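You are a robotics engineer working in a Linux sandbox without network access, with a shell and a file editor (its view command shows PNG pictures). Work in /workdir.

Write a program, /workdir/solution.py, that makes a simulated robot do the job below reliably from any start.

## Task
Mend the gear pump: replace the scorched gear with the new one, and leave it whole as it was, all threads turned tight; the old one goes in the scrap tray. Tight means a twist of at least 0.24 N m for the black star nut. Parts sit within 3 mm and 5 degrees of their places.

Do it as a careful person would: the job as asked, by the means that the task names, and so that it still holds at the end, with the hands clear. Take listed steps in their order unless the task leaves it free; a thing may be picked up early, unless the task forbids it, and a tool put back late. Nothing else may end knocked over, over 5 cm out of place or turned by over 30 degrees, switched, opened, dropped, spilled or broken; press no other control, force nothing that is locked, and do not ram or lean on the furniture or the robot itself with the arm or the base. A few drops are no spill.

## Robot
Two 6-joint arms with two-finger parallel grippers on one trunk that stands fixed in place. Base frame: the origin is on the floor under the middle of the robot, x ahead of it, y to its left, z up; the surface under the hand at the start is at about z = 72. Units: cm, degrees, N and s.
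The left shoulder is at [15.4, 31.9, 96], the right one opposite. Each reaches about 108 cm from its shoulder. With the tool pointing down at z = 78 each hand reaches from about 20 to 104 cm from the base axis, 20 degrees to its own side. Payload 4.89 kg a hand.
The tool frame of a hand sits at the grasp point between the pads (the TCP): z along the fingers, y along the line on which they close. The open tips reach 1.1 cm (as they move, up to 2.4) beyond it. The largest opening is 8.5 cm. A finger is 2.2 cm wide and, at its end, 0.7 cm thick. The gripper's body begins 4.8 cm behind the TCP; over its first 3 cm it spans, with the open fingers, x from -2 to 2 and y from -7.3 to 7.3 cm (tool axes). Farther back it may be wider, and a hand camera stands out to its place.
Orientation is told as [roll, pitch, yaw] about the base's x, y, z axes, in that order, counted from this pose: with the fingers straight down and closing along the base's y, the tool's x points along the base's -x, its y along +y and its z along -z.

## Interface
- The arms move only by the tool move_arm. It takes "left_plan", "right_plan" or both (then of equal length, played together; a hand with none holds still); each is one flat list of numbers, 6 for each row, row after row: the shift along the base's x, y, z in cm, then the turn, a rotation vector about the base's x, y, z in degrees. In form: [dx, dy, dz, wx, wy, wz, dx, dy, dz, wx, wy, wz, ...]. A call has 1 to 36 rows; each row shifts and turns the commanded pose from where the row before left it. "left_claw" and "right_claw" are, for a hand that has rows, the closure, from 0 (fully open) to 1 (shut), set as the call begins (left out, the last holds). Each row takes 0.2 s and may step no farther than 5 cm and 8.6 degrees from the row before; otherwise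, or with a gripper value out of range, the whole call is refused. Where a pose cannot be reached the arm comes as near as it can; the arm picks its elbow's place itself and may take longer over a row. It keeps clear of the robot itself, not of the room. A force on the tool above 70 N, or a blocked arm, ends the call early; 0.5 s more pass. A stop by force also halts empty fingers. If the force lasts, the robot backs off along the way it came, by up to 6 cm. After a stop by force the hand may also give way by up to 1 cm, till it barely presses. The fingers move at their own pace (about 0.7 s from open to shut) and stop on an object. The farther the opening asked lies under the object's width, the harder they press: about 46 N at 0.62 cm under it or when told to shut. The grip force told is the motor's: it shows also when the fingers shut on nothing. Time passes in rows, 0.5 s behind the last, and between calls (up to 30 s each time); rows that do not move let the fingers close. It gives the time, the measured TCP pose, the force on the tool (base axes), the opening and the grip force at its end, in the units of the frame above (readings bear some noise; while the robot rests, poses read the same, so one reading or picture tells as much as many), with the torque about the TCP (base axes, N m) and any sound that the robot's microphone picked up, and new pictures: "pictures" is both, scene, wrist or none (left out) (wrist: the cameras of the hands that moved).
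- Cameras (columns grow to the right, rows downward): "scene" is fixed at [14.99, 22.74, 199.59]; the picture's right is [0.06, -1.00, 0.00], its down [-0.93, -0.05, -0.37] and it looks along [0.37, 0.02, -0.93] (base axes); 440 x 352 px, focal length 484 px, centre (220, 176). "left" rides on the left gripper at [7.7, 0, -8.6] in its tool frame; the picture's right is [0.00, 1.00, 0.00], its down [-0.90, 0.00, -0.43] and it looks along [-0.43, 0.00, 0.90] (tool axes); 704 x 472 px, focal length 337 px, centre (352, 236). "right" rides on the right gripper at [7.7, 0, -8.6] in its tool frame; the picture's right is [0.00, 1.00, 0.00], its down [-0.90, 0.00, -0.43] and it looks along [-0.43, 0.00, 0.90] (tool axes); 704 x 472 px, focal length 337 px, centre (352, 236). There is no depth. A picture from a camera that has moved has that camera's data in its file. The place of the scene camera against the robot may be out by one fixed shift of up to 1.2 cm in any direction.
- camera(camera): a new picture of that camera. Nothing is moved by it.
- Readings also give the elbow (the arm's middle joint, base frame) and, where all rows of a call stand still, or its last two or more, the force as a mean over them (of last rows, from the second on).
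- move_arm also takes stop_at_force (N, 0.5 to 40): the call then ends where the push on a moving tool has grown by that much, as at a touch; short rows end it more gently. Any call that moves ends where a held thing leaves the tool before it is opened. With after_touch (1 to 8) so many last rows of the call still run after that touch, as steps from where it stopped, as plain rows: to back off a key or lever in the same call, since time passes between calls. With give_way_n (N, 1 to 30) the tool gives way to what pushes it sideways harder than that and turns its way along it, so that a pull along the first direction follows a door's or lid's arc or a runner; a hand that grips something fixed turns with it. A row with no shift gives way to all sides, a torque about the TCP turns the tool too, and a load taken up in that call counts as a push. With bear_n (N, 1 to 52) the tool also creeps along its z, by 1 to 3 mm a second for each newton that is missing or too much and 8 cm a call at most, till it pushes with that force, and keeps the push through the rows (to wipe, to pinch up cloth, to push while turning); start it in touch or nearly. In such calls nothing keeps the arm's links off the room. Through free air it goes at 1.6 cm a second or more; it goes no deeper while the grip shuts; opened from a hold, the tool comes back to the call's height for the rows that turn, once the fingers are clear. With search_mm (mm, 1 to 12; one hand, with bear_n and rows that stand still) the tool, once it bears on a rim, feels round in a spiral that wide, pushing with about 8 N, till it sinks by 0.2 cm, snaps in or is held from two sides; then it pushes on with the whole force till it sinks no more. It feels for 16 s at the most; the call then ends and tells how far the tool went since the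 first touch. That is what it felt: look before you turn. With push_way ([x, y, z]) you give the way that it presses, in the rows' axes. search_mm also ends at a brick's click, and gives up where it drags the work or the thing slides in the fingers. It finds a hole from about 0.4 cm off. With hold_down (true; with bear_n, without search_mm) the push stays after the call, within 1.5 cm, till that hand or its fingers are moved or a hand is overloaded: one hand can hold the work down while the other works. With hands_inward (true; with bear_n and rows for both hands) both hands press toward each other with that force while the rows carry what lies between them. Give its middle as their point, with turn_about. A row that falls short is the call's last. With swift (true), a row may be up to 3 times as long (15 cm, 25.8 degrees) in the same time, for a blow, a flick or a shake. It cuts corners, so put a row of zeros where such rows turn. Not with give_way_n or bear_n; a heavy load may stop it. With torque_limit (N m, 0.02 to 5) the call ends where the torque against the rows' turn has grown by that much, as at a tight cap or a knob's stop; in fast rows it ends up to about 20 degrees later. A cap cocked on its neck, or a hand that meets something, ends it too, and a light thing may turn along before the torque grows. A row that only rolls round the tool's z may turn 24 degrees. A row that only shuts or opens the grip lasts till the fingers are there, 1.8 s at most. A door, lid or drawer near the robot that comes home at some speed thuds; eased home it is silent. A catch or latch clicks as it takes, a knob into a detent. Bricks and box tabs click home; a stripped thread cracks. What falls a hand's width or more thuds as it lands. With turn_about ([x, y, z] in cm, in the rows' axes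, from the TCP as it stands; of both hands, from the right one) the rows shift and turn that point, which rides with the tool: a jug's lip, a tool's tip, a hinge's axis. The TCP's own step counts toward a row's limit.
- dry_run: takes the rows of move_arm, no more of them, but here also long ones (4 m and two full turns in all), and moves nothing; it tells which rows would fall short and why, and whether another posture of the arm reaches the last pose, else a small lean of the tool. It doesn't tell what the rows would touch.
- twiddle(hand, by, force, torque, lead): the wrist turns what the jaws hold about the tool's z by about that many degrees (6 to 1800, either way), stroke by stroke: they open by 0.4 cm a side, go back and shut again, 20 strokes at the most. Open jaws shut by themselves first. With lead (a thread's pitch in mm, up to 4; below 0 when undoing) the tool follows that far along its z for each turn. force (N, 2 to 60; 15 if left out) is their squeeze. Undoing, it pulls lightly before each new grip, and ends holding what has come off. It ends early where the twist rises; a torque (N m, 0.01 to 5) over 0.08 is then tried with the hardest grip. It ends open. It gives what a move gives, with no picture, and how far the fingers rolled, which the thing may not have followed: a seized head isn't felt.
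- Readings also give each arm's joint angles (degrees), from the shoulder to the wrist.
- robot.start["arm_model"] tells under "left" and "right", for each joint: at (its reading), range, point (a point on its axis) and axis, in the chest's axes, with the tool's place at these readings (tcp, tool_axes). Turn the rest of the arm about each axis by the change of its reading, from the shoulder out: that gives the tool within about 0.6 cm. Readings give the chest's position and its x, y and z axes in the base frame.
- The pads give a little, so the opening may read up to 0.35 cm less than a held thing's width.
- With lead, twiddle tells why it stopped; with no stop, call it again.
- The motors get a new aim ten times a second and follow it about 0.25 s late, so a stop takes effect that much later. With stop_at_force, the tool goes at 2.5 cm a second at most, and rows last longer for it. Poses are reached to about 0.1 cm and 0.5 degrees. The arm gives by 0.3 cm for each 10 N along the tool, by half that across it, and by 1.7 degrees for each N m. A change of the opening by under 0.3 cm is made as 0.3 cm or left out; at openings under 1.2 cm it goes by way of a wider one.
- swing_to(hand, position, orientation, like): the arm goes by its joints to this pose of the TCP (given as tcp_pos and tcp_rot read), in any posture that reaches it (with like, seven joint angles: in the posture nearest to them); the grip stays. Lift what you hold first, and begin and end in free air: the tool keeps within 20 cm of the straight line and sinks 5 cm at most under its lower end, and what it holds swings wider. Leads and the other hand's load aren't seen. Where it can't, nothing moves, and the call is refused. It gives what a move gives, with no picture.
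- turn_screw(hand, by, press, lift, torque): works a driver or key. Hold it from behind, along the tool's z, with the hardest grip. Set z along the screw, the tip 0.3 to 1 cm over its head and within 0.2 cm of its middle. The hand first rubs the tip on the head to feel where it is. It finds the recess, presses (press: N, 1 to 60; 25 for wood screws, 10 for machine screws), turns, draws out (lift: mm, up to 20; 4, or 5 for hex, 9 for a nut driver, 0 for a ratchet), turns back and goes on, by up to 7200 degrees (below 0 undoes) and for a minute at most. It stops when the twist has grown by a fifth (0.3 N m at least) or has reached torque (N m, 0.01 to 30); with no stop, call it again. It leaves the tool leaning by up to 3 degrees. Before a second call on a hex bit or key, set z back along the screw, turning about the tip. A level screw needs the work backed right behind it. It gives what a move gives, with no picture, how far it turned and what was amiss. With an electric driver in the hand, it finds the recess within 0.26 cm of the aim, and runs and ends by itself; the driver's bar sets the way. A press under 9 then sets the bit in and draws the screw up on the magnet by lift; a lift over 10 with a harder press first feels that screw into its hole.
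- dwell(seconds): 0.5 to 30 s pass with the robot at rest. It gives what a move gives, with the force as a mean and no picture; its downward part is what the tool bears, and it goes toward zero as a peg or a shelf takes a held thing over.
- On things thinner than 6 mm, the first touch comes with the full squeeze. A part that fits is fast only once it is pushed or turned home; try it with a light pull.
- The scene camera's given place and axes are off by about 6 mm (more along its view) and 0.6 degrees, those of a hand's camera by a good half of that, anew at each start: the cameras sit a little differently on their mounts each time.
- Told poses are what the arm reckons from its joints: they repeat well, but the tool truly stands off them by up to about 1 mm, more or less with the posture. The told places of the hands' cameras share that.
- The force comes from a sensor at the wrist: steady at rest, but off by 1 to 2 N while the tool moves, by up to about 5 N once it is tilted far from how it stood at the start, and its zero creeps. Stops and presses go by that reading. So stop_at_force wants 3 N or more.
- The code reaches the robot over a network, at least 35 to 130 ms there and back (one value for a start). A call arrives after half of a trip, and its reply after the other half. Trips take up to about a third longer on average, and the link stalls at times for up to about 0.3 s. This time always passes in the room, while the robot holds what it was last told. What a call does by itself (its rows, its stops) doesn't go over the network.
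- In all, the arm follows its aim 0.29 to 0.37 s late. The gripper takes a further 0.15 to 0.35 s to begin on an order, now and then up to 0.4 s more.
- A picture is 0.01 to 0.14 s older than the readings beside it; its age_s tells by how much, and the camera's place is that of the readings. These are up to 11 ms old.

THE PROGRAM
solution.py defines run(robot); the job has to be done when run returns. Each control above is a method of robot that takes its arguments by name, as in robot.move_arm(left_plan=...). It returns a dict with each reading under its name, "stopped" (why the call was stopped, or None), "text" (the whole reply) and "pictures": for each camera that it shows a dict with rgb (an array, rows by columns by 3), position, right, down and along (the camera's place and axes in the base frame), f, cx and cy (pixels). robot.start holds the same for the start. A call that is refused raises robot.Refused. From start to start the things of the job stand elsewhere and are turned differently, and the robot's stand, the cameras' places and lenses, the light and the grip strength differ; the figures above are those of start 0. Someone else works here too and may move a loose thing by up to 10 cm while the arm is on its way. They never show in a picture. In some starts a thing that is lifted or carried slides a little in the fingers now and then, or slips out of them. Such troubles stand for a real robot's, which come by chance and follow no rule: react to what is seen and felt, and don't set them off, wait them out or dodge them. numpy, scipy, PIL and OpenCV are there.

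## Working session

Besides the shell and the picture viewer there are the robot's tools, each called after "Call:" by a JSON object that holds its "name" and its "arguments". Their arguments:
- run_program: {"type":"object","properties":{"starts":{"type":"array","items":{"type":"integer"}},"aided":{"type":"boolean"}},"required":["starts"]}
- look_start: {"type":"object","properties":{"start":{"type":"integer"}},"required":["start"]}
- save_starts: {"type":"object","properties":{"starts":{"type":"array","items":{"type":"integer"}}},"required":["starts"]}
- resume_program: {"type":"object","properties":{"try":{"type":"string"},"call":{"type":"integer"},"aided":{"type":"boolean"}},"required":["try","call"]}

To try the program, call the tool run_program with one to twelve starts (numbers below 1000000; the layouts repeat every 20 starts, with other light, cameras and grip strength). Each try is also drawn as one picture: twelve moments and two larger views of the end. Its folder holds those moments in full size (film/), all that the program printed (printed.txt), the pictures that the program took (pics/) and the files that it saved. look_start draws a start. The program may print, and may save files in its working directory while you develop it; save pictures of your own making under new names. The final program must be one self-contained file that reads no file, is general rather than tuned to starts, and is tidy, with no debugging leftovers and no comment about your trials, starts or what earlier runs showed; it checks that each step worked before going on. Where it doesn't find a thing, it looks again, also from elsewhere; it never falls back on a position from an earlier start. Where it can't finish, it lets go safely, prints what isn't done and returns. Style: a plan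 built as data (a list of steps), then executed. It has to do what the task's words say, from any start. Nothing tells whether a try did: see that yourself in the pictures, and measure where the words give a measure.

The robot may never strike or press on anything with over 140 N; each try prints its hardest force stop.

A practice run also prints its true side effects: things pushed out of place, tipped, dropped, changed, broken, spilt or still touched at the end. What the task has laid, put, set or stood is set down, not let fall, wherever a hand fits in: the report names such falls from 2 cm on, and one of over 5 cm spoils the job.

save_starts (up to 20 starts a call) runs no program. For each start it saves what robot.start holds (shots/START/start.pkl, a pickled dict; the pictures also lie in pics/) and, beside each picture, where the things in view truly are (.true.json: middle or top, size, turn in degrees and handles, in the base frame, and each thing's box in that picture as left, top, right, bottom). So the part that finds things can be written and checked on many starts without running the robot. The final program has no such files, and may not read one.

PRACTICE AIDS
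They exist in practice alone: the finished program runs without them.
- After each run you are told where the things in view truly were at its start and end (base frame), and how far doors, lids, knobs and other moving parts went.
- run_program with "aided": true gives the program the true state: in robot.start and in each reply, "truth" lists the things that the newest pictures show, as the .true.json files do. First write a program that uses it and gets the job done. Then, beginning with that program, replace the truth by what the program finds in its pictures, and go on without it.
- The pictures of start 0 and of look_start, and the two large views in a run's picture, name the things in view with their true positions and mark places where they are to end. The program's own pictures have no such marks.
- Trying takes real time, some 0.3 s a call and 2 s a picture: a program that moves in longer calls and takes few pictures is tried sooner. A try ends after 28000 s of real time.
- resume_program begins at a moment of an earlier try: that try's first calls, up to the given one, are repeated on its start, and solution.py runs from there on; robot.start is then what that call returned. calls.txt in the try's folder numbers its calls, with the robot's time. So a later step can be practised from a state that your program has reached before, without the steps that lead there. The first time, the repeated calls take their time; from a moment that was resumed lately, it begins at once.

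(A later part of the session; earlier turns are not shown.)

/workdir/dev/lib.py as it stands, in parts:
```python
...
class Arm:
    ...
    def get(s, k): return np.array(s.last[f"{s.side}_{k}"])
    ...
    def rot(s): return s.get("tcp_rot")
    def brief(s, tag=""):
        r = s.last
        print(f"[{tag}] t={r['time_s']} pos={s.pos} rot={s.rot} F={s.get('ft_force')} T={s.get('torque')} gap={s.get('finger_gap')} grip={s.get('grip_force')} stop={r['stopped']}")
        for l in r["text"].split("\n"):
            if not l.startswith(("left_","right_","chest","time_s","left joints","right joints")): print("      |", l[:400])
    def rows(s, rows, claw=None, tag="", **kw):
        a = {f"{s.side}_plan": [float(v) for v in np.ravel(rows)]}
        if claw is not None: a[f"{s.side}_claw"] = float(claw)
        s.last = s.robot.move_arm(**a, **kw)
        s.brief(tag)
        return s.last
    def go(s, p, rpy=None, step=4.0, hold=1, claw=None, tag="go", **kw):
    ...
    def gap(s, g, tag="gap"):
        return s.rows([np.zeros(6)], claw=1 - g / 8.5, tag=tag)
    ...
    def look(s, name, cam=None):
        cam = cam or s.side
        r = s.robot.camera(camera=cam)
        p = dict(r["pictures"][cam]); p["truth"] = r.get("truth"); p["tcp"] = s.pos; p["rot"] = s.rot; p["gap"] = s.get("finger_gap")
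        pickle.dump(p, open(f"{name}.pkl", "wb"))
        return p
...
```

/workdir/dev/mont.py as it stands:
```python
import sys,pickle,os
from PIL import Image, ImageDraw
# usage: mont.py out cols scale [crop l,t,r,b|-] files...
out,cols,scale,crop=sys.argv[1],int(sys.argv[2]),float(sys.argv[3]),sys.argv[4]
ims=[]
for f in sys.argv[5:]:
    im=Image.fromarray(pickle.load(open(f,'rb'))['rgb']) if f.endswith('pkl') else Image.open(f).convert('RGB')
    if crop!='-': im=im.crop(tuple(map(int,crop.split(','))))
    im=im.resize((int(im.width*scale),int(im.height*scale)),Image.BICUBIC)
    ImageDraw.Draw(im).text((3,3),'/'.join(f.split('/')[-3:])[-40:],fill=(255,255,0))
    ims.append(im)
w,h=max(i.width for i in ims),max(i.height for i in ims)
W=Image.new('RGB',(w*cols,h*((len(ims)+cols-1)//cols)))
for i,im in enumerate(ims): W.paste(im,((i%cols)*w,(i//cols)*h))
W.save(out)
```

```bash
cd /workdir; sed -i '1a np_=__import__("numpy"); np_.set_printoptions(suppress=True, precision=2, linewidth=200)' dev/lib.py; cd runs/004_start0;  python3 - <<'EOF'
import re
for l in open('printed.txt'):
    if l.startswith("[{"):
        print('   ',[(t['centre'],t['yaw'],t['tilt'],t['foot_top_z']) for t in eval(l)][-1])
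    elif not l.startswith(('[back','[gap')) : print(re.sub(r'rot=\[.*?\] ','',l.strip())[:150])
EOF
tail -1 calls.txt
```

```text
[yaw] t=233.3 pos=[59.47 29.73 89.67] F=[ 0.3 -0.2 -0.5] T=[0.03 0.03 0.  ] gap=3.28 grip=45.3 stop=None
[go] t=235.0 pos=[47.52 29.02 89.03] F=[ 0.6  0.1 -0.5] T=[-0.01  0.08 -0.01] gap=3.28 grip=45.2 stop=None
[go] t=236.7 pos=[47.48 29.   75.95] F=[0.  0.  0.1] T=[0.01 0.01 0.01] gap=3.28 grip=45.1 stop=None
[go] t=238.9 pos=[47.49 29.01 75.19] F=[0.  0.3 0.8] T=[-0.06 -0.02  0.  ] gap=3.28 grip=44.7 stop=stopped in row 8 (left hand): the force on the tool
| stopped in row 8 (left hand): the force on the tool changed by as much as was asked; the commanded pose now lies on the row's line, as far along as 
    ([59.5, 20.3, 82.3], -90.0, 0, [81.2, 83.3])
    ([59.5, 20.3, 82.3], -90.0, 0, [81.2, 83.3])
[go] t=242.0 pos=[47.47 28.99 89.19] F=[ 0.   0.2 -0.5] T=[-0.03 -0.01 -0.01] gap=4.97 grip=0.0 stop=None
[go] t=243.7 pos=[59.52 20.31 89.96] F=[-0.1  0.3  0.1] T=[-0.05 -0.02  0.  ] gap=4.97 grip=0.1 stop=None
[go] t=245.3 pos=[59.49 20.29 84.16] F=[0.5 0.2 0.2] T=[-0.02  0.08  0.  ] gap=4.97 grip=0.1 stop=None
[yaw] t=247.5 pos=[59.51 20.3  84.17] F=[-0.1 -0.1  0.3] T=[ 0.01 -0.02  0.01] gap=4.97 grip=0.0 stop=None
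[pull] t=251.5 pos=[59.52 20.29 84.19] F=[-0.2 -0.6 -5.8] T=[-0.24 -0.25 -0.03] gap=3.28 grip=45.9 stop=None
[yaw] t=256.4 pos=[59.53 20.29 84.27] F=[-0.3 -3.4  0. ] T=[ 0.02 -0.07 -0.01] gap=3.28 grip=46.1 stop=None
    ([59.5, 20.3, 82.4], -150.0, 0, [81.3, 83.4])
[yaw] t=261.4 pos=[59.51 20.37 84.29] F=[-0.2  0.2 -0.1] T=[-0.02 -0.03  0.  ] gap=4.57 grip=0.0 stop=None
[pull] t=264.8 pos=[59.55 20.32 84.31] F=[-0.5  0.1 -5.9] T=[-0.08 -0.13 -0.01] gap=3.28 grip=45.3 stop=None
[yaw] t=269.8 pos=[59.54 20.26 84.41] F=[ 0.6 -2.9 -0.9] T=[ 0.04 -0.03 -0.03] gap=3.28 grip=45.7 stop=None
    ([59.5, 20.3, 82.5], 145.0, 0, [81.4, 83.5])
[yaw] t=275.0 pos=[59.48 20.35 84.43] F=[-0.2  0.2 -0.3] T=[-0.04 -0.04 -0.01] gap=4.54 grip=0.1 stop=None
[pull] t=278.7 pos=[59.52 20.3  84.45] F=[ 0.4  0.1 -6.2] T=[-0.08  0.01  0.01] gap=3.24 grip=46.4 stop=None
[yaw] t=283.7 pos=[59.52 20.29 84.56] F=[ 0.6 -2.9 -0.1] T=[-0.06  0.03 -0.03] gap=3.24 grip=45.8 stop=None
    ([59.5, 20.3, 82.6], 75.0, 0, [81.5, 83.6])
[yaw] t=288.5 pos=[59.52 20.3  84.56] F=[-0.1  0.  -0.5] T=[-0.01 -0.02  0.  ] gap=4.54 grip=0.1 stop=None
[pull] t=292.2 pos=[59.52 20.3  84.58] F=[ 0.2  0.  -6.3] T=[-0.01 -0.02  0.03] gap=3.24 grip=45.3 stop=None
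[yaw] t=297.0 pos=[59.53 20.28 84.66] F=[ 0.3 -2.8 -0.4] T=[-0.05  0.   -0.04] gap=3.24 grip=46.2 stop=None
    ([59.5, 20.3, 82.7], 0.0, 0, [81.6, 83.7])
[yaw] t=301.8 pos=[59.49 20.35 84.67] F=[-0.2 -0.1 -0.1] T=[ 0.03 -0.03  0.  ] gap=4.54 grip=0.0 stop=None
[pull] t=305.8 pos=[59.52 20.33 84.69] F=[ 0.2 -0.1 -4.1] T=[-0.03 -0.02 -0.01] gap=3.24 grip=46.0 stop=None
[yaw] t=310.5 pos=[59.54 20.26 84.76] F=[ 0.1 -2.9 -0.5] T=[-0.07  0.03 -0.03] gap=3.24 grip=46.1 stop=None
    ([59.5, 20.3, 82.8], -80.0, 0, [81.7, 83.8])
[yaw] t=315.3 pos=[59.53 20.36 84.78] F=[ 0.3 -0.1 -0.1] T=[0.01 0.03 0.  ] gap=4.54 grip=0.0 stop=None
[pull] t=319.3 pos=[59.55 20.36 84.8 ] F=[ 0.5 -0.4 -3.3] T=[ 0.01 -0.01 -0.01] gap=3.28 grip=46.4 stop=None
[yaw] t=324.0 pos=[59.58 20.24 84.88] F=[ 3.8 -3.3 -0.9] T=[ 0.07 -0.01 -0.03] gap=3.28 grip=46.0 stop=None
    ([59.5, 20.3, 82.9], -164.0, 0, [81.8, 83.9])
[yaw] t=329.5 pos=[59.53 20.34 84.93] F=[-0.2  0.1 -0.3] T=[-0.01 -0.01  0.  ] gap=4.57 grip=0.1 stop=None
[pull] t=333.2 pos=[59.55 20.34 84.95] F=[ 0.2  0.  -5.4] T=[-0.02  0.02  0.01] gap=3.28 grip=46.1 stop=None
[yaw] t=338.0 pos=[59.53 20.28 85.03] F=[-0.3 -2.9 -0.2] T=[-0.03 -0.03 -0.02] gap=3.28 grip=46.0 stop=None
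    ([59.5, 20.3, 83.0], 106.0, 0, [81.9, 84.0])
[yaw] t=342.8 pos=[59.5  20.34 85.08] F=[-0.2  0.4 -0.2] T=[-0.06 -0.03  0.  ] gap=4.57 grip=0.1 stop=None
[pull] t=346.2 pos=[59.53 20.33 85.1 ] F=[ 0.2  0.1 -6. ] T=[-0.06 -0.03  0.  ] gap=3.28 grip=45.7 stop=None
[yaw] t=350.9 pos=[59.51 20.3  85.25] F=[ 0.3  0.2 -0.1] T=[-0.04  0.06 -0.01] gap=3.28 grip=45.4 stop=None
    ([59.5, 20.4, 83.1], 11.0, 0, [82.0, 84.2])
[yaw] t=355.6 pos=[59.51 20.31 85.26] F=[-0.1  0.3  0. ] T=[-0.03 -0.01 -0.01] gap=4.46 grip=0.1 stop=None
[pull] t=359.3 pos=[59.5  20.31 85.47] F=[ 0.   0.3 -0.4] T=[-0.04  0.01 -0.01] gap=3.28 grip=45.9 stop=None
[yaw] t=363.9 pos=[59.49 20.33 85.36] F=[-0.1  0.2 -0.5] T=[-0.03 -0.01  0.  ] gap=3.28 grip=45.3 stop=None
    ([59.5, 20.3, 83.1], -89.0, 0, [82.1, 84.2])
[go] t=365.6 pos=[59.5  20.31 89.38] F=[ 0.   0.  -0.6] T=[ 0.    0.   -0.02] gap=3.28 grip=45.5 stop=None
110 365.7 s camera
```

```bash
cd /workdir; cat >> dev/lib.py <<'EOF'
def yawto(L, yaw, dz=0.0, **kw):
    d = yaw - L.rot[2]
    n = int(np.ceil(abs(d)/22)) or 1
    return L.rows([[0,0,dz/n,0,0,d/n]]*n+[[0]*6], tag="yaw", **kw)
def show(p, *names):
    for t in p["truth"]:
        if any(n in t["name"] for n in names): print("     T", t["name"], t.get("centre"), t.get("size"), t.get("yaw"), t.get("tilt"), t.get("foot_top_z"))
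EOF
sed -i 's/print("      |", l\[:400\])/print("      |", l[:300]) if not l.startswith("stopped in row") else None/; s/stop={r\[.stopped.\]}/stop={str(r["stopped"])[:40]}/' dev/lib.py
cat > dev/e4.py <<'EOF'
def run(robot):
    L, R = Arm(robot, "left"), Arm(robot, "right")
    c=np.array([59.5,25.0])
    yawto(L,0)
    L.go([c[0]-12,c[1]-4,89],[0,0,0])
    L.go([c[0]-12,c[1]-4,76],[0,0,0])
    L.go([c[0]-12,c[1]-4,73.5],step=0.15,stop_at_force=4)
    L.gap(5); L.go(L.pos+[0,0,5]); L.go([c[0]-5,c[1]+16,77],[0,0,0])
    for g in (8.5,7,5.8,4.5,3.3,2,0.9):
        L.gap(g); L.go([c[0]-5,c[1]+16,75],tag="up"); L.go([c[0]-5,c[1]+16,72.5],step=0.1,stop_at_force=4,tag=f"TOUCH{g}"); L.go([c[0]-5,c[1]+16,76],tag="up")
    L.gap(7.5); L.go(L.pos+[0,0,14]); 
    L.go([c[0],c[1],90],[0,0,0]); L.look("d0")
    L.go([c[0],c[1],90],[0,0,90]); L.look("d1")
    L.go([c[0],c[1],81.6],[0,0,90],step=2); L.look("d2")
    L.gap(0); L.look("d3")
    L.go(L.pos+[0,0,6],step=0.5); show(L.look("d4"),"cover","plate","gear")
    L.go([c[0]-2,c[1]+19,88],[0,0,90]); L.go([c[0]-2,c[1]+19,76],[0,0,90]); L.go([c[0]-2,c[1]+19,73.5],step=0.15,stop_at_force=4)
    L.gap(7.5); L.go(L.pos+[0,0,14]); show(L.look("d5"),"cover","plate","gear")
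    L.go([c[0],c[1],88],[0,0,0]); L.look("d6")
    L.go([c[0]+3,c[1],86],[0,25,0]); L.look("d7")
    L.go([c[0],c[1],88],[0,0,0]);
    L.go([c[0],c[1],88],[0,0,90]); L.look("d8")
    L.go([c[0],c[1],80.3],[0,0,90],step=2); L.look("d9")
    L.gap(0); L.look("d10")
    L.go(L.pos+[0,0,6],step=0.5); show(L.look("d11"),"cover","plate","gear")
    L.go([c[0]-12,c[1]+19,88],[0,0,90]); L.go([c[0]-12,c[1]+19,76],[0,0,90]); L.go([c[0]-12,c[1]+19,73.5],step=0.15,stop_at_force=4)
    L.gap(7.5); L.go(L.pos+[0,0,14]); show(L.look("d12"),"cover","plate","gear")
    L.go([c[0],c[1],88],[0,0,0]); show(L.look("d13"),"")
    L.go([c[0]+3,c[1],84],[0,25,0]); L.look("d14")
    L.go([c[0],c[1],88],[0,0,0]);
    L.go([c[0]-3,c[1],86],[0,-20,0]); L.look("d15")
    L.go([c[0],c[1],88],[0,0,0]);
EOF
cat dev/lib.py dev/e4.py > solution.py
```

```text
(no output)
```

Call:
{"name": "resume_program", "arguments": {"try": "runs/004_start0", "call": 110, "aided": true}}

```text
start 0: the program ran to its end; ended at 489 s after 80 calls; force stops 0; side effects: none; picture: runs/005_start0/film.png
truly, at the start (base frame, cm): new gear middle [57.6, 8.5, 75.5], turned -61.0 degrees; bronze wear plate middle [59.5, 25.0, 78.6], turned -90.0 degrees; gear pump cover middle [59.5, 25.0, 80.3], turned -90.0 degrees; black star nut middle [59.5, 29.7, 82.3], turned -90.0 degrees; black star nut middle [59.5, 20.3, 82.3], turned -90.0 degrees; scrap top [70.0, 47.0, 72.4], turned -90.0 degrees; wooden gear holder middle [57.6, 8.5, 72.9], turned -61.0 degrees; thin blue hose middle [59.2, -17.7, 72.4]; thin blue hose middle [48.5, -17.7, 72.4]; thin blue hose middle [69.9, -17.7, 72.4]
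truly, at the end (base frame, cm): steel drive gear middle [59.5, 26.7, 78.3], turned -90.0 degrees; new gear middle [57.6, 8.5, 75.5], turned -61.0 degrees; bronze wear plate middle [47.5, 44.0, 72.4], turned -90.0 degrees; gear pump cover middle [57.5, 44.0, 73.3], turned -90.0 degrees; black star nut middle [47.4, 29.0, 73.0], turned -89.0 degrees; black star nut middle [47.6, 21.0, 73.0], turned 121.0 degrees; scorched gear middle [59.5, 23.4, 78.3], turned -72.0 degrees; scrap top [70.0, 47.0, 72.4], turned -90.0 degrees; wooden gear holder middle [57.6, 8.5, 72.9], turned -61.0 degrees; scrap tray middle [70.0, 47.0, 73.5], turned -90.0 degrees; gear pump leaflet middle [88.9, 20.3, 85.3], turned -96.0 degrees; blue hose coupler middle [46.2, -28.2, 72.8], turned -127.0 degrees; blue hose coupler middle [50.8, -28.2, 72.8], turned -146.0 degrees; blue hose coupler middle [56.9, -28.2, 72.8], turned -127.0 degrees; thin blue hose middle [48.5, -17.7, 72.4]; blue hose coupler middle [61.5, -28.2, 72.8], turned -146.0 degrees
02] gap=5.8 grip=46.3 stop=stopped in row 16 (left hand): the force
[gap] t=477.1 pos=[47.54 43.99 74.06] rot=[-0.3  0.  89.6] F=[0.1 0.4 0.5] T=[-0.04  0.03  0.  ] gap=7.49 grip=0.1 stop=None
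[go] t=478.8 pos=[47.53 43.98 88.06] rot=[-0.4 -0.1 89.6] F=[ 0.   0.1 -0.3] T=[ 0.    0.01 -0.01] gap=7.49 grip=0.1 stop=None
     T new gear [57.6, 8.5, 75.5] [3.8, 3.7, 5.0] -61.0 0 [73.0, 78.0]
     T bronze wear plate [47.5, 44.0, 72.4] [12.0, 5.8, 0.8] -90.0 0 [72.0, 72.8]
     T gear pump cover [57.5, 44.0, 73.3] [11.6, 5.2, 2.6] -90.0 0 [72.0, 74.6]
     T wooden gear holder [57.6, 8.5, 72.9] [7.0, 7.0, 1.8] -61.0 0 [72.0, 73.8]
[go] t=482.1 pos=[59.59 24.99 87.97] rot=[0.1 0.3 0.1] F=[-0.4  0.8  0.2] T=[-0.11 -0.06  0.  ] gap=7.49 grip=0.0 stop=None
     T steel drive gear [59.5, 26.7, 78.3] [3.8, 3.7, 5.0] -90.0 0 [75.8, 80.8]
     T new gear [57.6, 8.5, 75.5] [3.8, 3.7, 5.0] -61.0 0 [73.0, 78.0]
     T bronze wear plate [47.5, 44.0, 72.4] [12.0, 5.8, 0.8] -90.0 0 [72.0, 72.8]
     T gear pump cover [57.5, 44.0, 73.3] [11.6, 5.2, 2.6] -90.0 0 [72.0, 74.6]
     T black star nut [47.4, 29.0, 73.0] [3.3, 3.2, 2.1] -89.0 0 [72.0, 74.1]
     T black star nut [47.6, 21.0, 73.0] [3.3, 3.2, 2.1] 121.0 0 [72.0, 74.1]
     T scorched gear [59.5, 23.4, 78.3] [3.8, 3.7, 5.0] -72.0 0 [75.8, 80.8]
     T scrap None [12.4, 9.4] -90.0 None None
     T wooden gear holder [57.6, 8.5, 72.9] [7.0, 7.0, 1.8] -61.0 0 [72.0, 73.8]
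     T scrap tray [70.0, 47.0, 73.5] [13.0, 10.0, 3.0] -90.0 0 [72.0, 75.0]
     T gear pump leaflet [88.9, 20.3, 85.3] [42.0, 19.3, 26.5] -96.0 0 [72.0, 98.5]
     T blue hose coupler [46.2, -28.2, 72.8] [1.6, 1.6, 4.8] -127.0 90 [72.0, 73.6]
     T blue hose coupler [50.8, -28.2, 72.8] [1.6, 1.6, 4.8] -146.0 90 [72.0, 73.6]
     T blue hose coupler [56.9, -28.2, 72.8] [1.6, 1.6, 4.8] -127.0 90 [72.0, 73.6]
     T thin blue hose [48.5, -17.7, 72.4] None None None None
     T blue hose coupler [61.5, -28.2, 72.8] [1.6, 1.6, 4.8] -146.0 90 [72.0, 73.6]
[go] t=483.9 pos=[62.49 25.07 83.96] rot=[ 0.2 24.7  0.1] F=[-0.6  0.4  1. ] T=[-0.05 -0.15  0.05] gap=7.49 grip=0.1 stop=None
[go] t=485.6 pos=[59.44 24.91 88.05] rot=[-0.1  0.   0.1] F=[ 0.4  0.5 -0.3] T=[-0.07  0.07  0.  ] gap=7.49 grip=0.1 stop=None
[go] t=487.1 pos=[56.55 25.   86.04] rot=[  0.  -19.8   0.1] F=[ 0.2  0.1 -0.2] T=[ 0.    0.04 -0.01] gap=7.49 grip=0.1 stop=None
[go] t=488.6 pos=[59.46 25.01 87.94] rot=[-0.2  0.  -0.2] F=[-0.5  0.3 -0.3] T=[-0.03 -0.07 -0.01] gap=7.49 grip=0.1 stop=None
```

```bash
cd /workdir/runs/005_start0; grep -E "TOUCH|stopped in|grip=4" printed.txt | cut -c1-140; tail -1 calls.txt; python3 ../../dev/mont.py ../../view/m.png 2 1 - d0.pkl d3.pkl d6.pkl d11.pkl d13.pkl d14.pkl
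```

```text
[yaw] t=368.0 pos=[59.47 20.34 89.3 ] rot=[-0.1  0.   0.2] F=[ 0.1  0.3 -0.3] T=[-0.04  0.02 -0.01] gap=3.28 grip=46.4 stop=None
[go] t=369.5 pos=[47.48 21.03 88.99] rot=[ 0.3  0.  -0.1] F=[ 0.3  0.1 -0.1] T=[0.   0.03 0.  ] gap=3.28 grip=45.8 stop=None
[go] t=371.1 pos=[47.52 20.98 76.03] rot=[-0.2 -0.1 -0.1] F=[-0.4  0.3  0.4] T=[-0.03 -0.05  0.  ] gap=3.28 grip=46.2 stop=None
[go] t=373.4 pos=[47.59 20.97 75.25] rot=[-0.2 -0.1 -0.1] F=[0.2 0.3 0.8] T=[-0.04  0.03  0.  ] gap=3.28 grip=45.8 stop=stopped in row 8 (le
[TOUCH8.5] t=385.5 pos=[54.56 40.98 73.1 ] rot=[-0.1  0.  -0.1] F=[-0.2  0.1  0.7] T=[-0.03 -0.03  0.  ] gap=8.53 grip=0.5 stop=stopped in r
[TOUCH7] t=393.4 pos=[54.5  40.99 73.61] rot=[-0.1  0.  -0.1] F=[0.3 0.3 1.1] T=[-0.05  0.01  0.  ] gap=7.06 grip=0.1 stop=stopped in row 17
[TOUCH5.8] t=400.2 pos=[54.52 41.01 73.94] rot=[-0.1  0.  -0.1] F=[0.1 0.2 0.6] T=[-0.01  0.    0.  ] gap=5.83 grip=0.3 stop=stopped in row 
[TOUCH4.5] t=406.4 pos=[54.46 40.93 74.19] rot=[-0.2  0.  -0.1] F=[0.3 0.1 0.7] T=[-0.03  0.04  0.  ] gap=4.54 grip=0.1 stop=stopped in row 
[TOUCH3.3] t=412.1 pos=[54.56 41.06 74.33] rot=[-0.2 -0.1 -0.1] F=[-0.1  1.   0.6] T=[-0.13 -0.01  0.01] gap=3.31 grip=0.1 stop=stopped in r
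[TOUCH2] t=418.0 pos=[54.56 40.96 74.43] rot=[-0.2  0.  -0.1] F=[0.2 0.1 1.2] T=[-0.01  0.05  0.  ] gap=2.05 grip=0.0 stop=stopped in row 8 
[TOUCH0.9] t=423.9 pos=[54.56 40.98 74.43] rot=[-0.2  0.  -0.1] F=[-0.4  0.3  0.7] T=[-0.06 -0.06  0.01] gap=0.86 grip=0.2 stop=stopped in r
[gap] t=437.4 pos=[59.51 25.04 81.64] rot=[ 0.2  0.1 90.1] F=[-1.4  0.9  2.3] T=[-0.27  0.16 -0.05] gap=5.18 grip=45.7 stop=None
[go] t=440.8 pos=[59.53 25.08 87.59] rot=[ 0.2  0.1 90.1] F=[ 0.2  0.3 -3.8] T=[-0.05  0.03 -0.01] gap=5.18 grip=45.9 stop=None
[go] t=442.7 pos=[57.48 43.93 88.03] rot=[ 0.1 -0.1 89.6] F=[ 0.7  0.1 -3.2] T=[-0.02  0.11 -0.01] gap=5.18 grip=45.5 stop=None
[go] t=444.4 pos=[57.49 43.98 75.9 ] rot=[-0.5 -0.1 90.1] F=[-0.4  0.4 -3.2] T=[-0.05 -0.05  0.  ] gap=5.18 grip=45.8 stop=None
[go] t=447.5 pos=[57.53 43.99 74.6 ] rot=[-0.4 -0.1 90.1] F=[-0.2 -0.1 -0.8] T=[-0.2   0.06  0.02] gap=5.18 grip=46.0 stop=stopped in row 13
[gap] t=464.6 pos=[59.5  24.98 80.3 ] rot=[ 0.1  0.1 90.2] F=[-0.1  0.2  1.3] T=[0.1  0.   0.01] gap=5.8 grip=45.8 stop=None
[go] t=468.1 pos=[59.59 25.   86.25] rot=[ 0.1  0.1 90.1] F=[ 0.2  0.2 -4.9] T=[-0.02  0.04 -0.01] gap=5.8 grip=45.8 stop=None
[go] t=470.2 pos=[47.38 44.01 88.02] rot=[ 0.  -0.2 90.1] F=[-0.1  0.2 -4.5] T=[-0.02 -0.01 -0.01] gap=5.8 grip=45.1 stop=None
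[go] t=471.9 pos=[47.55 44.03 75.99] rot=[-0.1 -0.1 90.1] F=[-0.1  0.3 -4.2] T=[-0.05  0.    0.01] gap=5.8 grip=46.0 stop=None
[go] t=475.6 pos=[47.54 43.99 74.07] rot=[ 0.   0.  90.1] F=[ 0.6  0.2 -2.4] T=[-0.08  0.08  0.02] gap=5.8 grip=46.3 stop=stopped in row 16 
190 488.6 s move_arm
```

View /workdir/view/m.png

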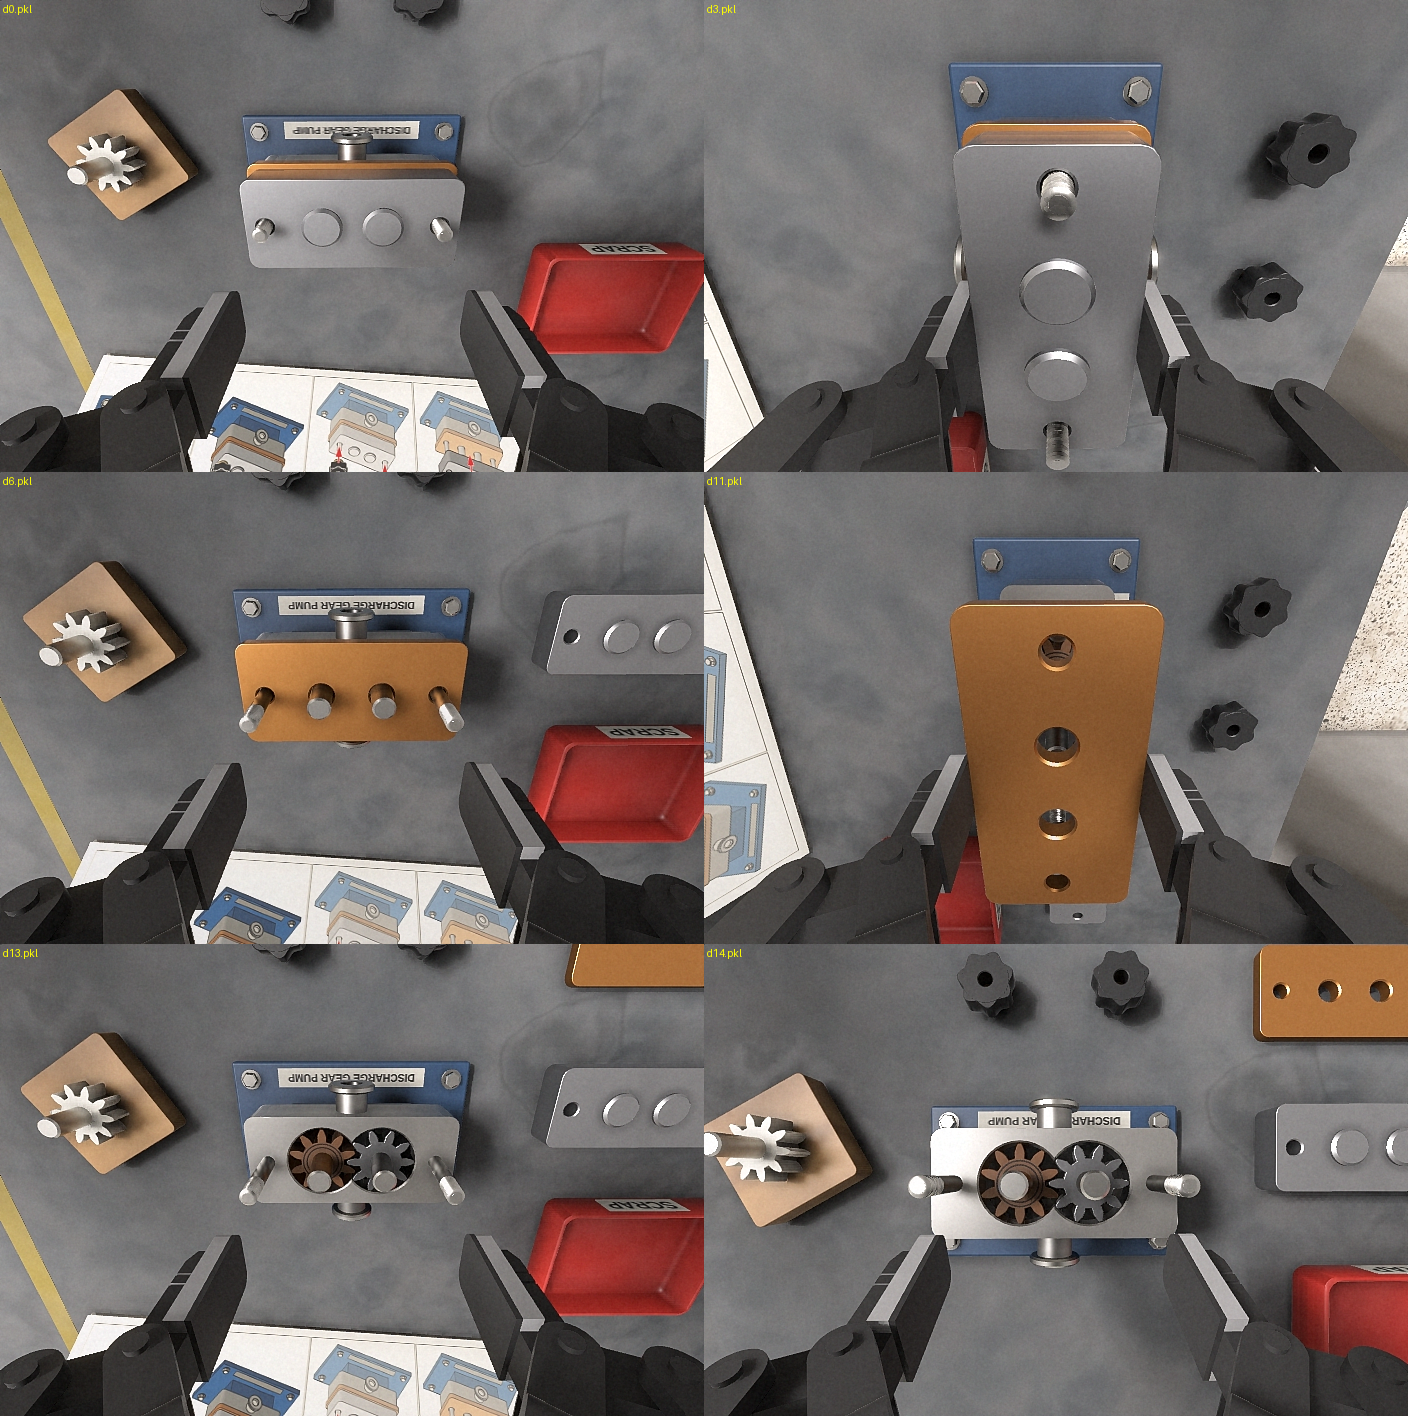

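```bash
cd /workdir/runs/005_start0; python3 - <<'EOF'
import pickle
from PIL import Image
a=Image.fromarray(pickle.load(open('d14.pkl','rb'))['rgb']).crop((0,120,520,340)).resize((1560,660),Image.BICUBIC)
b=Image.fromarray(pickle.load(open('d15.pkl','rb'))['rgb']).crop((0,40,520,300)).resize((1560,780),Image.BICUBIC)
W=Image.new('RGB',(1560,1440));W.paste(a,(0,0));W.paste(b,(0,660));W.save('../../view/m.png')
EOF
```

```text
(no output)
```

View /workdir/view/m.png

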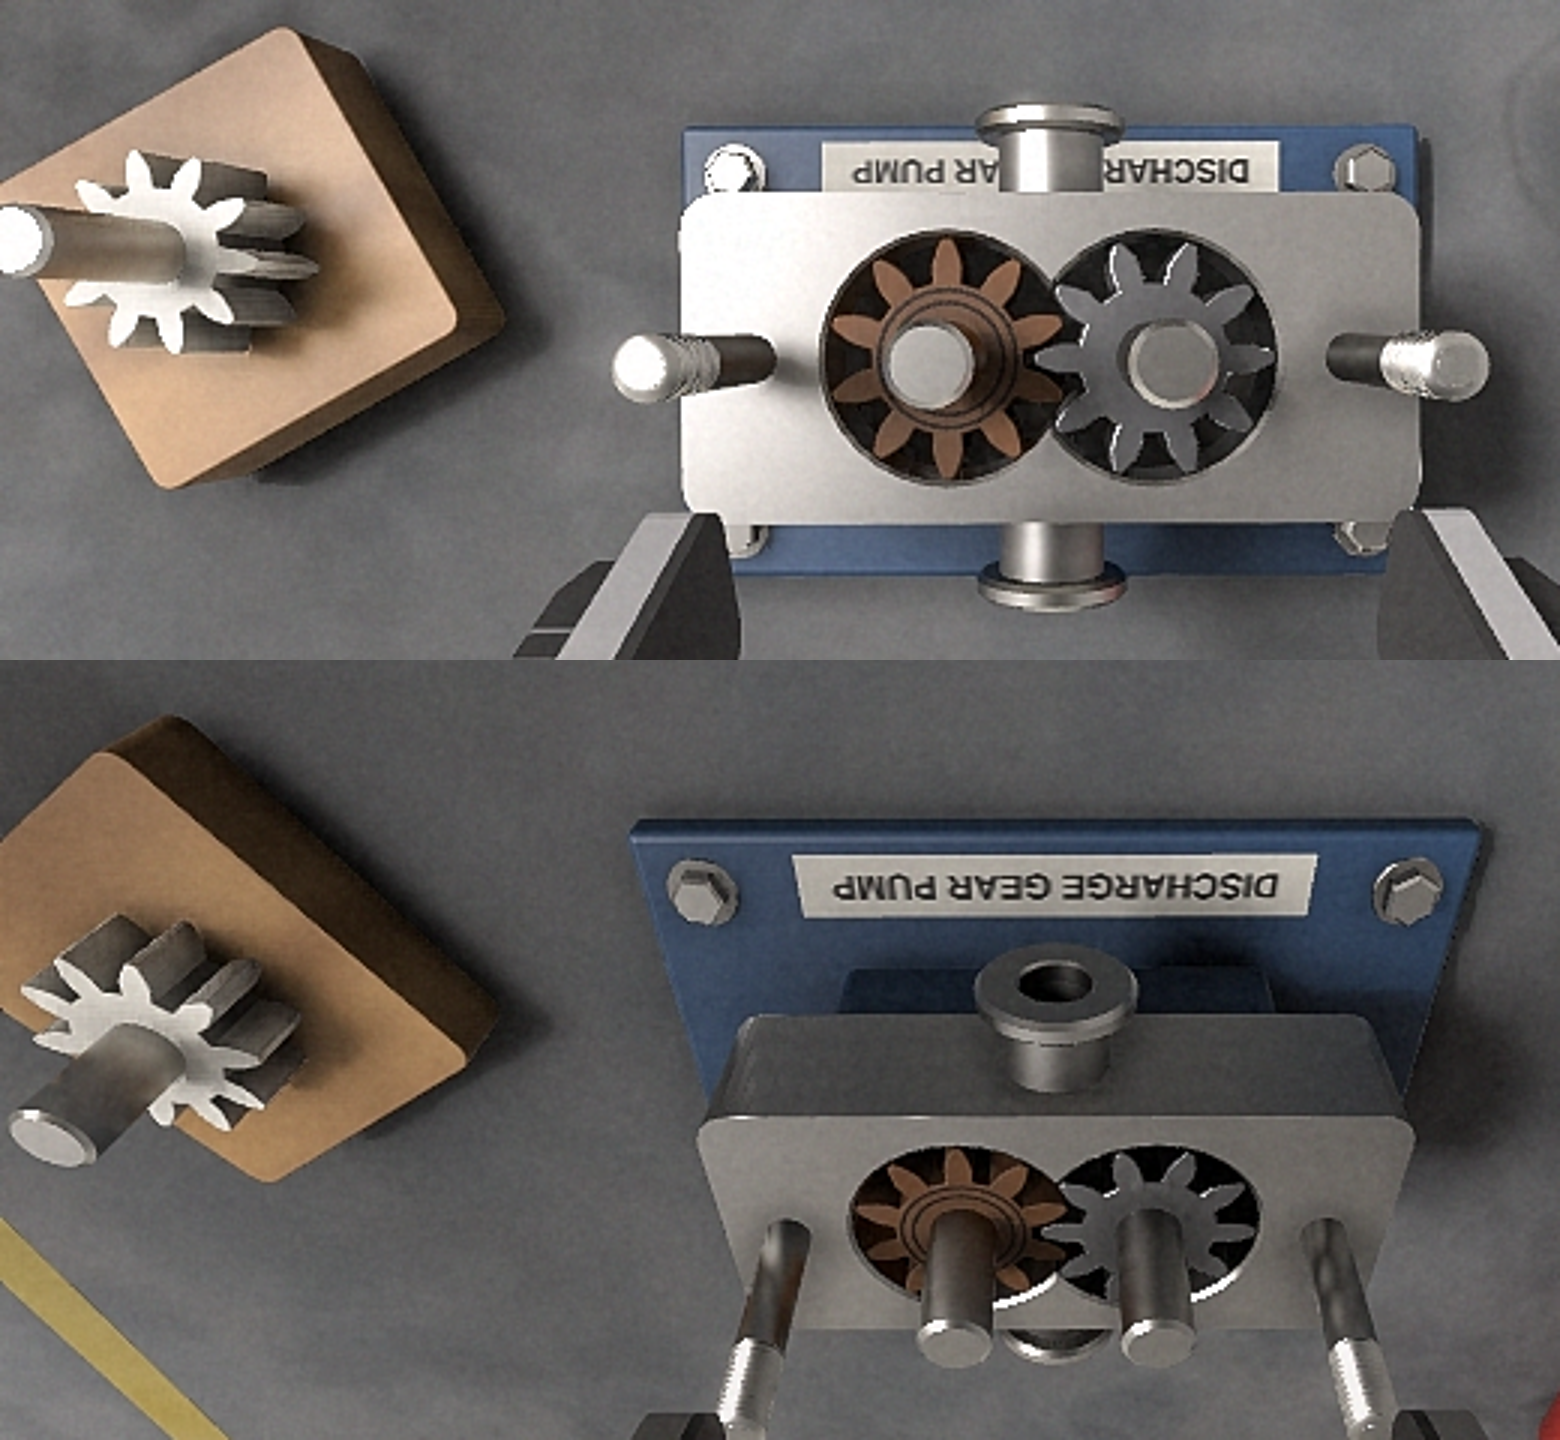

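```bash
cd /workdir
cat > dev/e5.py <<'EOF'
def run(robot):
    L, R = Arm(robot, "left"), Arm(robot, "right")
    c=np.array([59.5,25.0]); G=["gear"]
    L.go([c[0],c[1]-1.65,88],[0,0,-90],claw=1-3.5/8.5); L.look("e0")
    L.go([c[0],c[1]-1.65,81.0],[0,0,-90],step=2); L.look("e1")
    L.gap(0); L.look("e2")
    L.go(L.pos+[0,0,3],step=0.4); L.look("e3"); L.go(L.pos+[0,0,6],step=1);show(L.look("e4"),"scorched","drive")
    L.go([70,47,90],[0,0,-90]); L.look("e5"); L.go([70,47,80]); L.go([70,47,76.5],step=0.15,stop_at_force=4); L.look("e6")
    L.gap(3.5); L.go(L.pos+[0,0,12]); show(L.look("e7"),"scorched")
    L.go([57.6,8.5,90],[0,0,-90]); L.go([57.6,8.5,90],[0,0,0]);L.look("e8");L.go([57.6,8.5,83],[0,0,0]);L.look("e9")
    L.go([57.6,8.5,83],[0,0,-79])
    L.go([57.6,8.5,78.2],step=2); L.look("e10"); L.gap(0); L.look("e11")
    L.go(L.pos+[0,0,3],step=0.4); L.go(L.pos+[0,0,9],step=2); show(L.look("e12"),"new gear")
    L.go([c[0],c[1]-1.65,90],[0,0,-90]); show(L.look("e13"),"new gear","drive")
    L.go([c[0],c[1]-1.65,84.5],[0,0,-90],step=2); show(L.look("e14"),"new gear","drive")
    L.go([c[0],c[1]-1.65,80.6],step=0.15,stop_at_force=5); show(L.look("e15"),"new gear","drive")
EOF
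cat dev/lib.py dev/e5.py > solution.py
```

```text
(no output)
```

Call:
{"name": "resume_program", "arguments": {"try": "runs/005_start0", "call": 190, "aided": true}}

```text
start 0: the program ran to its end; ended at 539 s after 37 calls; force stops 0; side effects: gp new is still touched; picture: runs/006_start0/film.png
truly, at the start (base frame, cm): new gear middle [57.6, 8.5, 75.5], turned -61.0 degrees; bronze wear plate middle [59.5, 25.0, 78.6], turned -90.0 degrees; gear pump cover middle [59.5, 25.0, 80.3], turned -90.0 degrees; black star nut middle [59.5, 29.7, 82.3], turned -90.0 degrees; black star nut middle [59.5, 20.3, 82.3], turned -90.0 degrees; scrap top [70.0, 47.0, 72.4], turned -90.0 degrees; wooden gear holder middle [57.6, 8.5, 72.9], turned -61.0 degrees; thin blue hose middle [59.2, -17.7, 72.4]; thin blue hose middle [48.5, -17.7, 72.4]; thin blue hose middle [69.9, -17.7, 72.4]
truly, at the end (base frame, cm): steel drive gear middle [59.5, 26.7, 78.3], turned -90.0 degrees; new gear middle [59.5, 23.4, 78.3], turned -72.0 degrees; bronze wear plate middle [47.5, 44.0, 72.4], turned -90.0 degrees; gear pump cover middle [57.5, 44.0, 73.3], turned -90.0 degrees; black star nut middle [47.4, 29.0, 73.0], turned -89.0 degrees; black star nut middle [47.6, 21.0, 73.0], turned 121.0 degrees; scorched gear middle [70.0, 47.1, 74.9], turned -72.0 degrees; scrap top [70.0, 47.0, 72.4], turned -90.0 degrees; wooden gear holder middle [57.6, 8.5, 72.9], turned -61.0 degrees; scrap tray middle [70.0, 47.0, 73.5], turned -90.0 degrees; gear pump leaflet middle [88.9, 20.3, 85.3], turned -96.0 degrees; blue hose coupler middle [46.2, -28.2, 72.8], turned -127.0 degrees; blue hose coupler middle [50.8, -28.2, 72.8], turned -146.0 degrees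; blue hose coupler middle [56.9, -28.2, 72.8], turned -127.0 degrees; thin blue hose middle [48.5, -17.7, 72.4]; blue hose coupler middle [61.5, -28.2, 72.8], turned -146.0 degrees
rip=45.3 stop=None
[go] t=508.2 pos=[70.01 47.01 77.62] rot=[  0.1  -0.2 -89.8] F=[0.  0.2 0.6] T=[-0.05 -0.01  0.01] gap=1.19 grip=45.8 stop=stopped in row 19 (left hand): the force
[gap] t=509.6 pos=[70.01 47.02 77.62] rot=[  0.1  -0.2 -89.8] F=[0.2 0.2 0.4] T=[-0.03  0.04  0.  ] gap=3.56 grip=0.0 stop=None
[go] t=511.0 pos=[69.94 47.04 89.63] rot=[  0.1  -0.2 -89.8] F=[-0.3  0.3 -1. ] T=[-0.04 -0.04 -0.01] gap=3.56 grip=0.0 stop=None
     T scorched gear [70.0, 47.1, 74.9] [3.8, 3.7, 5.0] -72.0 0 [72.4, 77.4]
[go] t=514.2 pos=[57.64  8.44 89.94] rot=[  0.2   0.1 -90.3] F=[0.5 0.7 0.3] T=[-0.1   0.08 -0.01] gap=3.56 grip=0.1 stop=None
[go] t=517.5 pos=[57.65  8.58 90.04] rot=[-0.1 -0.2  0.1] F=[0.1 0.4 0.1] T=[-0.04  0.03  0.  ] gap=3.56 grip=0.0 stop=None
[go] t=518.8 pos=[57.59  8.53 83.02] rot=[-0.1  0.3  0. ] F=[ 0.3  0.4 -0.1] T=[-0.06  0.06  0.  ] gap=3.56 grip=0.1 stop=None
[go] t=521.8 pos=[57.57  8.53 83.03] rot=[  0.1   0.1 -78.9] F=[0.3 0.3 0.2] T=[-0.04  0.05  0.  ] gap=3.56 grip=0.2 stop=None
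[go] t=523.2 pos=[57.62  8.53 78.21] rot=[  0.1   0.1 -78.9] F=[-0.1  0.6  0.4] T=[-0.08  0.    0.  ] gap=3.56 grip=0.1 stop=None
[gap] t=524.8 pos=[57.62  8.53 78.2 ] rot=[  0.1   0.1 -78.9] F=[-0.1  0.7  0.3] T=[-0.09 -0.02  0.  ] gap=1.19 grip=45.6 stop=None
[go] t=527.3 pos=[57.66  8.52 81.19] rot=[  0.1   0.1 -78.9] F=[-0.1  0.8 -0.9] T=[-0.12  0.   -0.01] gap=1.19 grip=46.0 stop=None
[go] t=529.2 pos=[57.64  8.53 90.25] rot=[  0.1   0.1 -78.9] F=[-0.1  0.  -0.9] T=[ 0.01  0.   -0.01] gap=1.19 grip=46.3 stop=None
     T new gear [57.7, 8.5, 87.5] [3.8, 3.7, 5.0] -61.0 0 [85.0, 90.0]
[go] t=531.0 pos=[59.46 23.32 89.96] rot=[  0.   -0.4 -89.8] F=[-0.3 -0.2 -0.2] T=[ 0.03 -0.04 -0.01] gap=1.19 grip=45.5 stop=None
     T steel drive gear [59.5, 26.7, 78.3] [3.8, 3.7, 5.0] -90.0 0 [75.8, 80.8]
     T new gear [59.5, 23.3, 87.2] [3.8, 3.7, 5.0] -72.0 0 [84.7, 89.8]
[go] t=532.5 pos=[59.47 23.31 84.52] rot=[  0.    0.1 -90.3] F=[0.  0.9 0.2] T=[-0.11  0.01  0.  ] gap=1.19 grip=45.8 stop=None
     T steel drive gear [59.5, 26.7, 78.3] [3.8, 3.7, 5.0] -90.0 0 [75.8, 80.8]
     T new gear [59.5, 23.3, 81.8] [3.8, 3.7, 5.0] -72.0 0 [79.3, 84.3]
[go] t=538.4 pos=[59.52 23.35 81.03] rot=[  0.    0.1 -90.3] F=[-0.2  0.2  0.9] T=[-0.01  0.01 -0.01] gap=1.19 grip=45.9 stop=stopped in row 26 (left hand): the force
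     T steel drive gear [59.5, 26.7, 78.3] [3.8, 3.7, 5.0] -90.0 0 [75.8, 80.8]
     T new gear [59.5, 23.4, 78.3] [3.8, 3.7, 5.0] -72.0 0 [75.8, 80.8]
```

```bash
cd /workdir/runs/006_start0; tail -1 calls.txt; python3 ../../dev/mont.py ../../view/m.png 3 1 130,90,600,472 e1.pkl e4.pkl e6.pkl e9.pkl e10.pkl e12.pkl e13.pkl e14.pkl e15.pkl
```

```text
227 538.5 s camera
```

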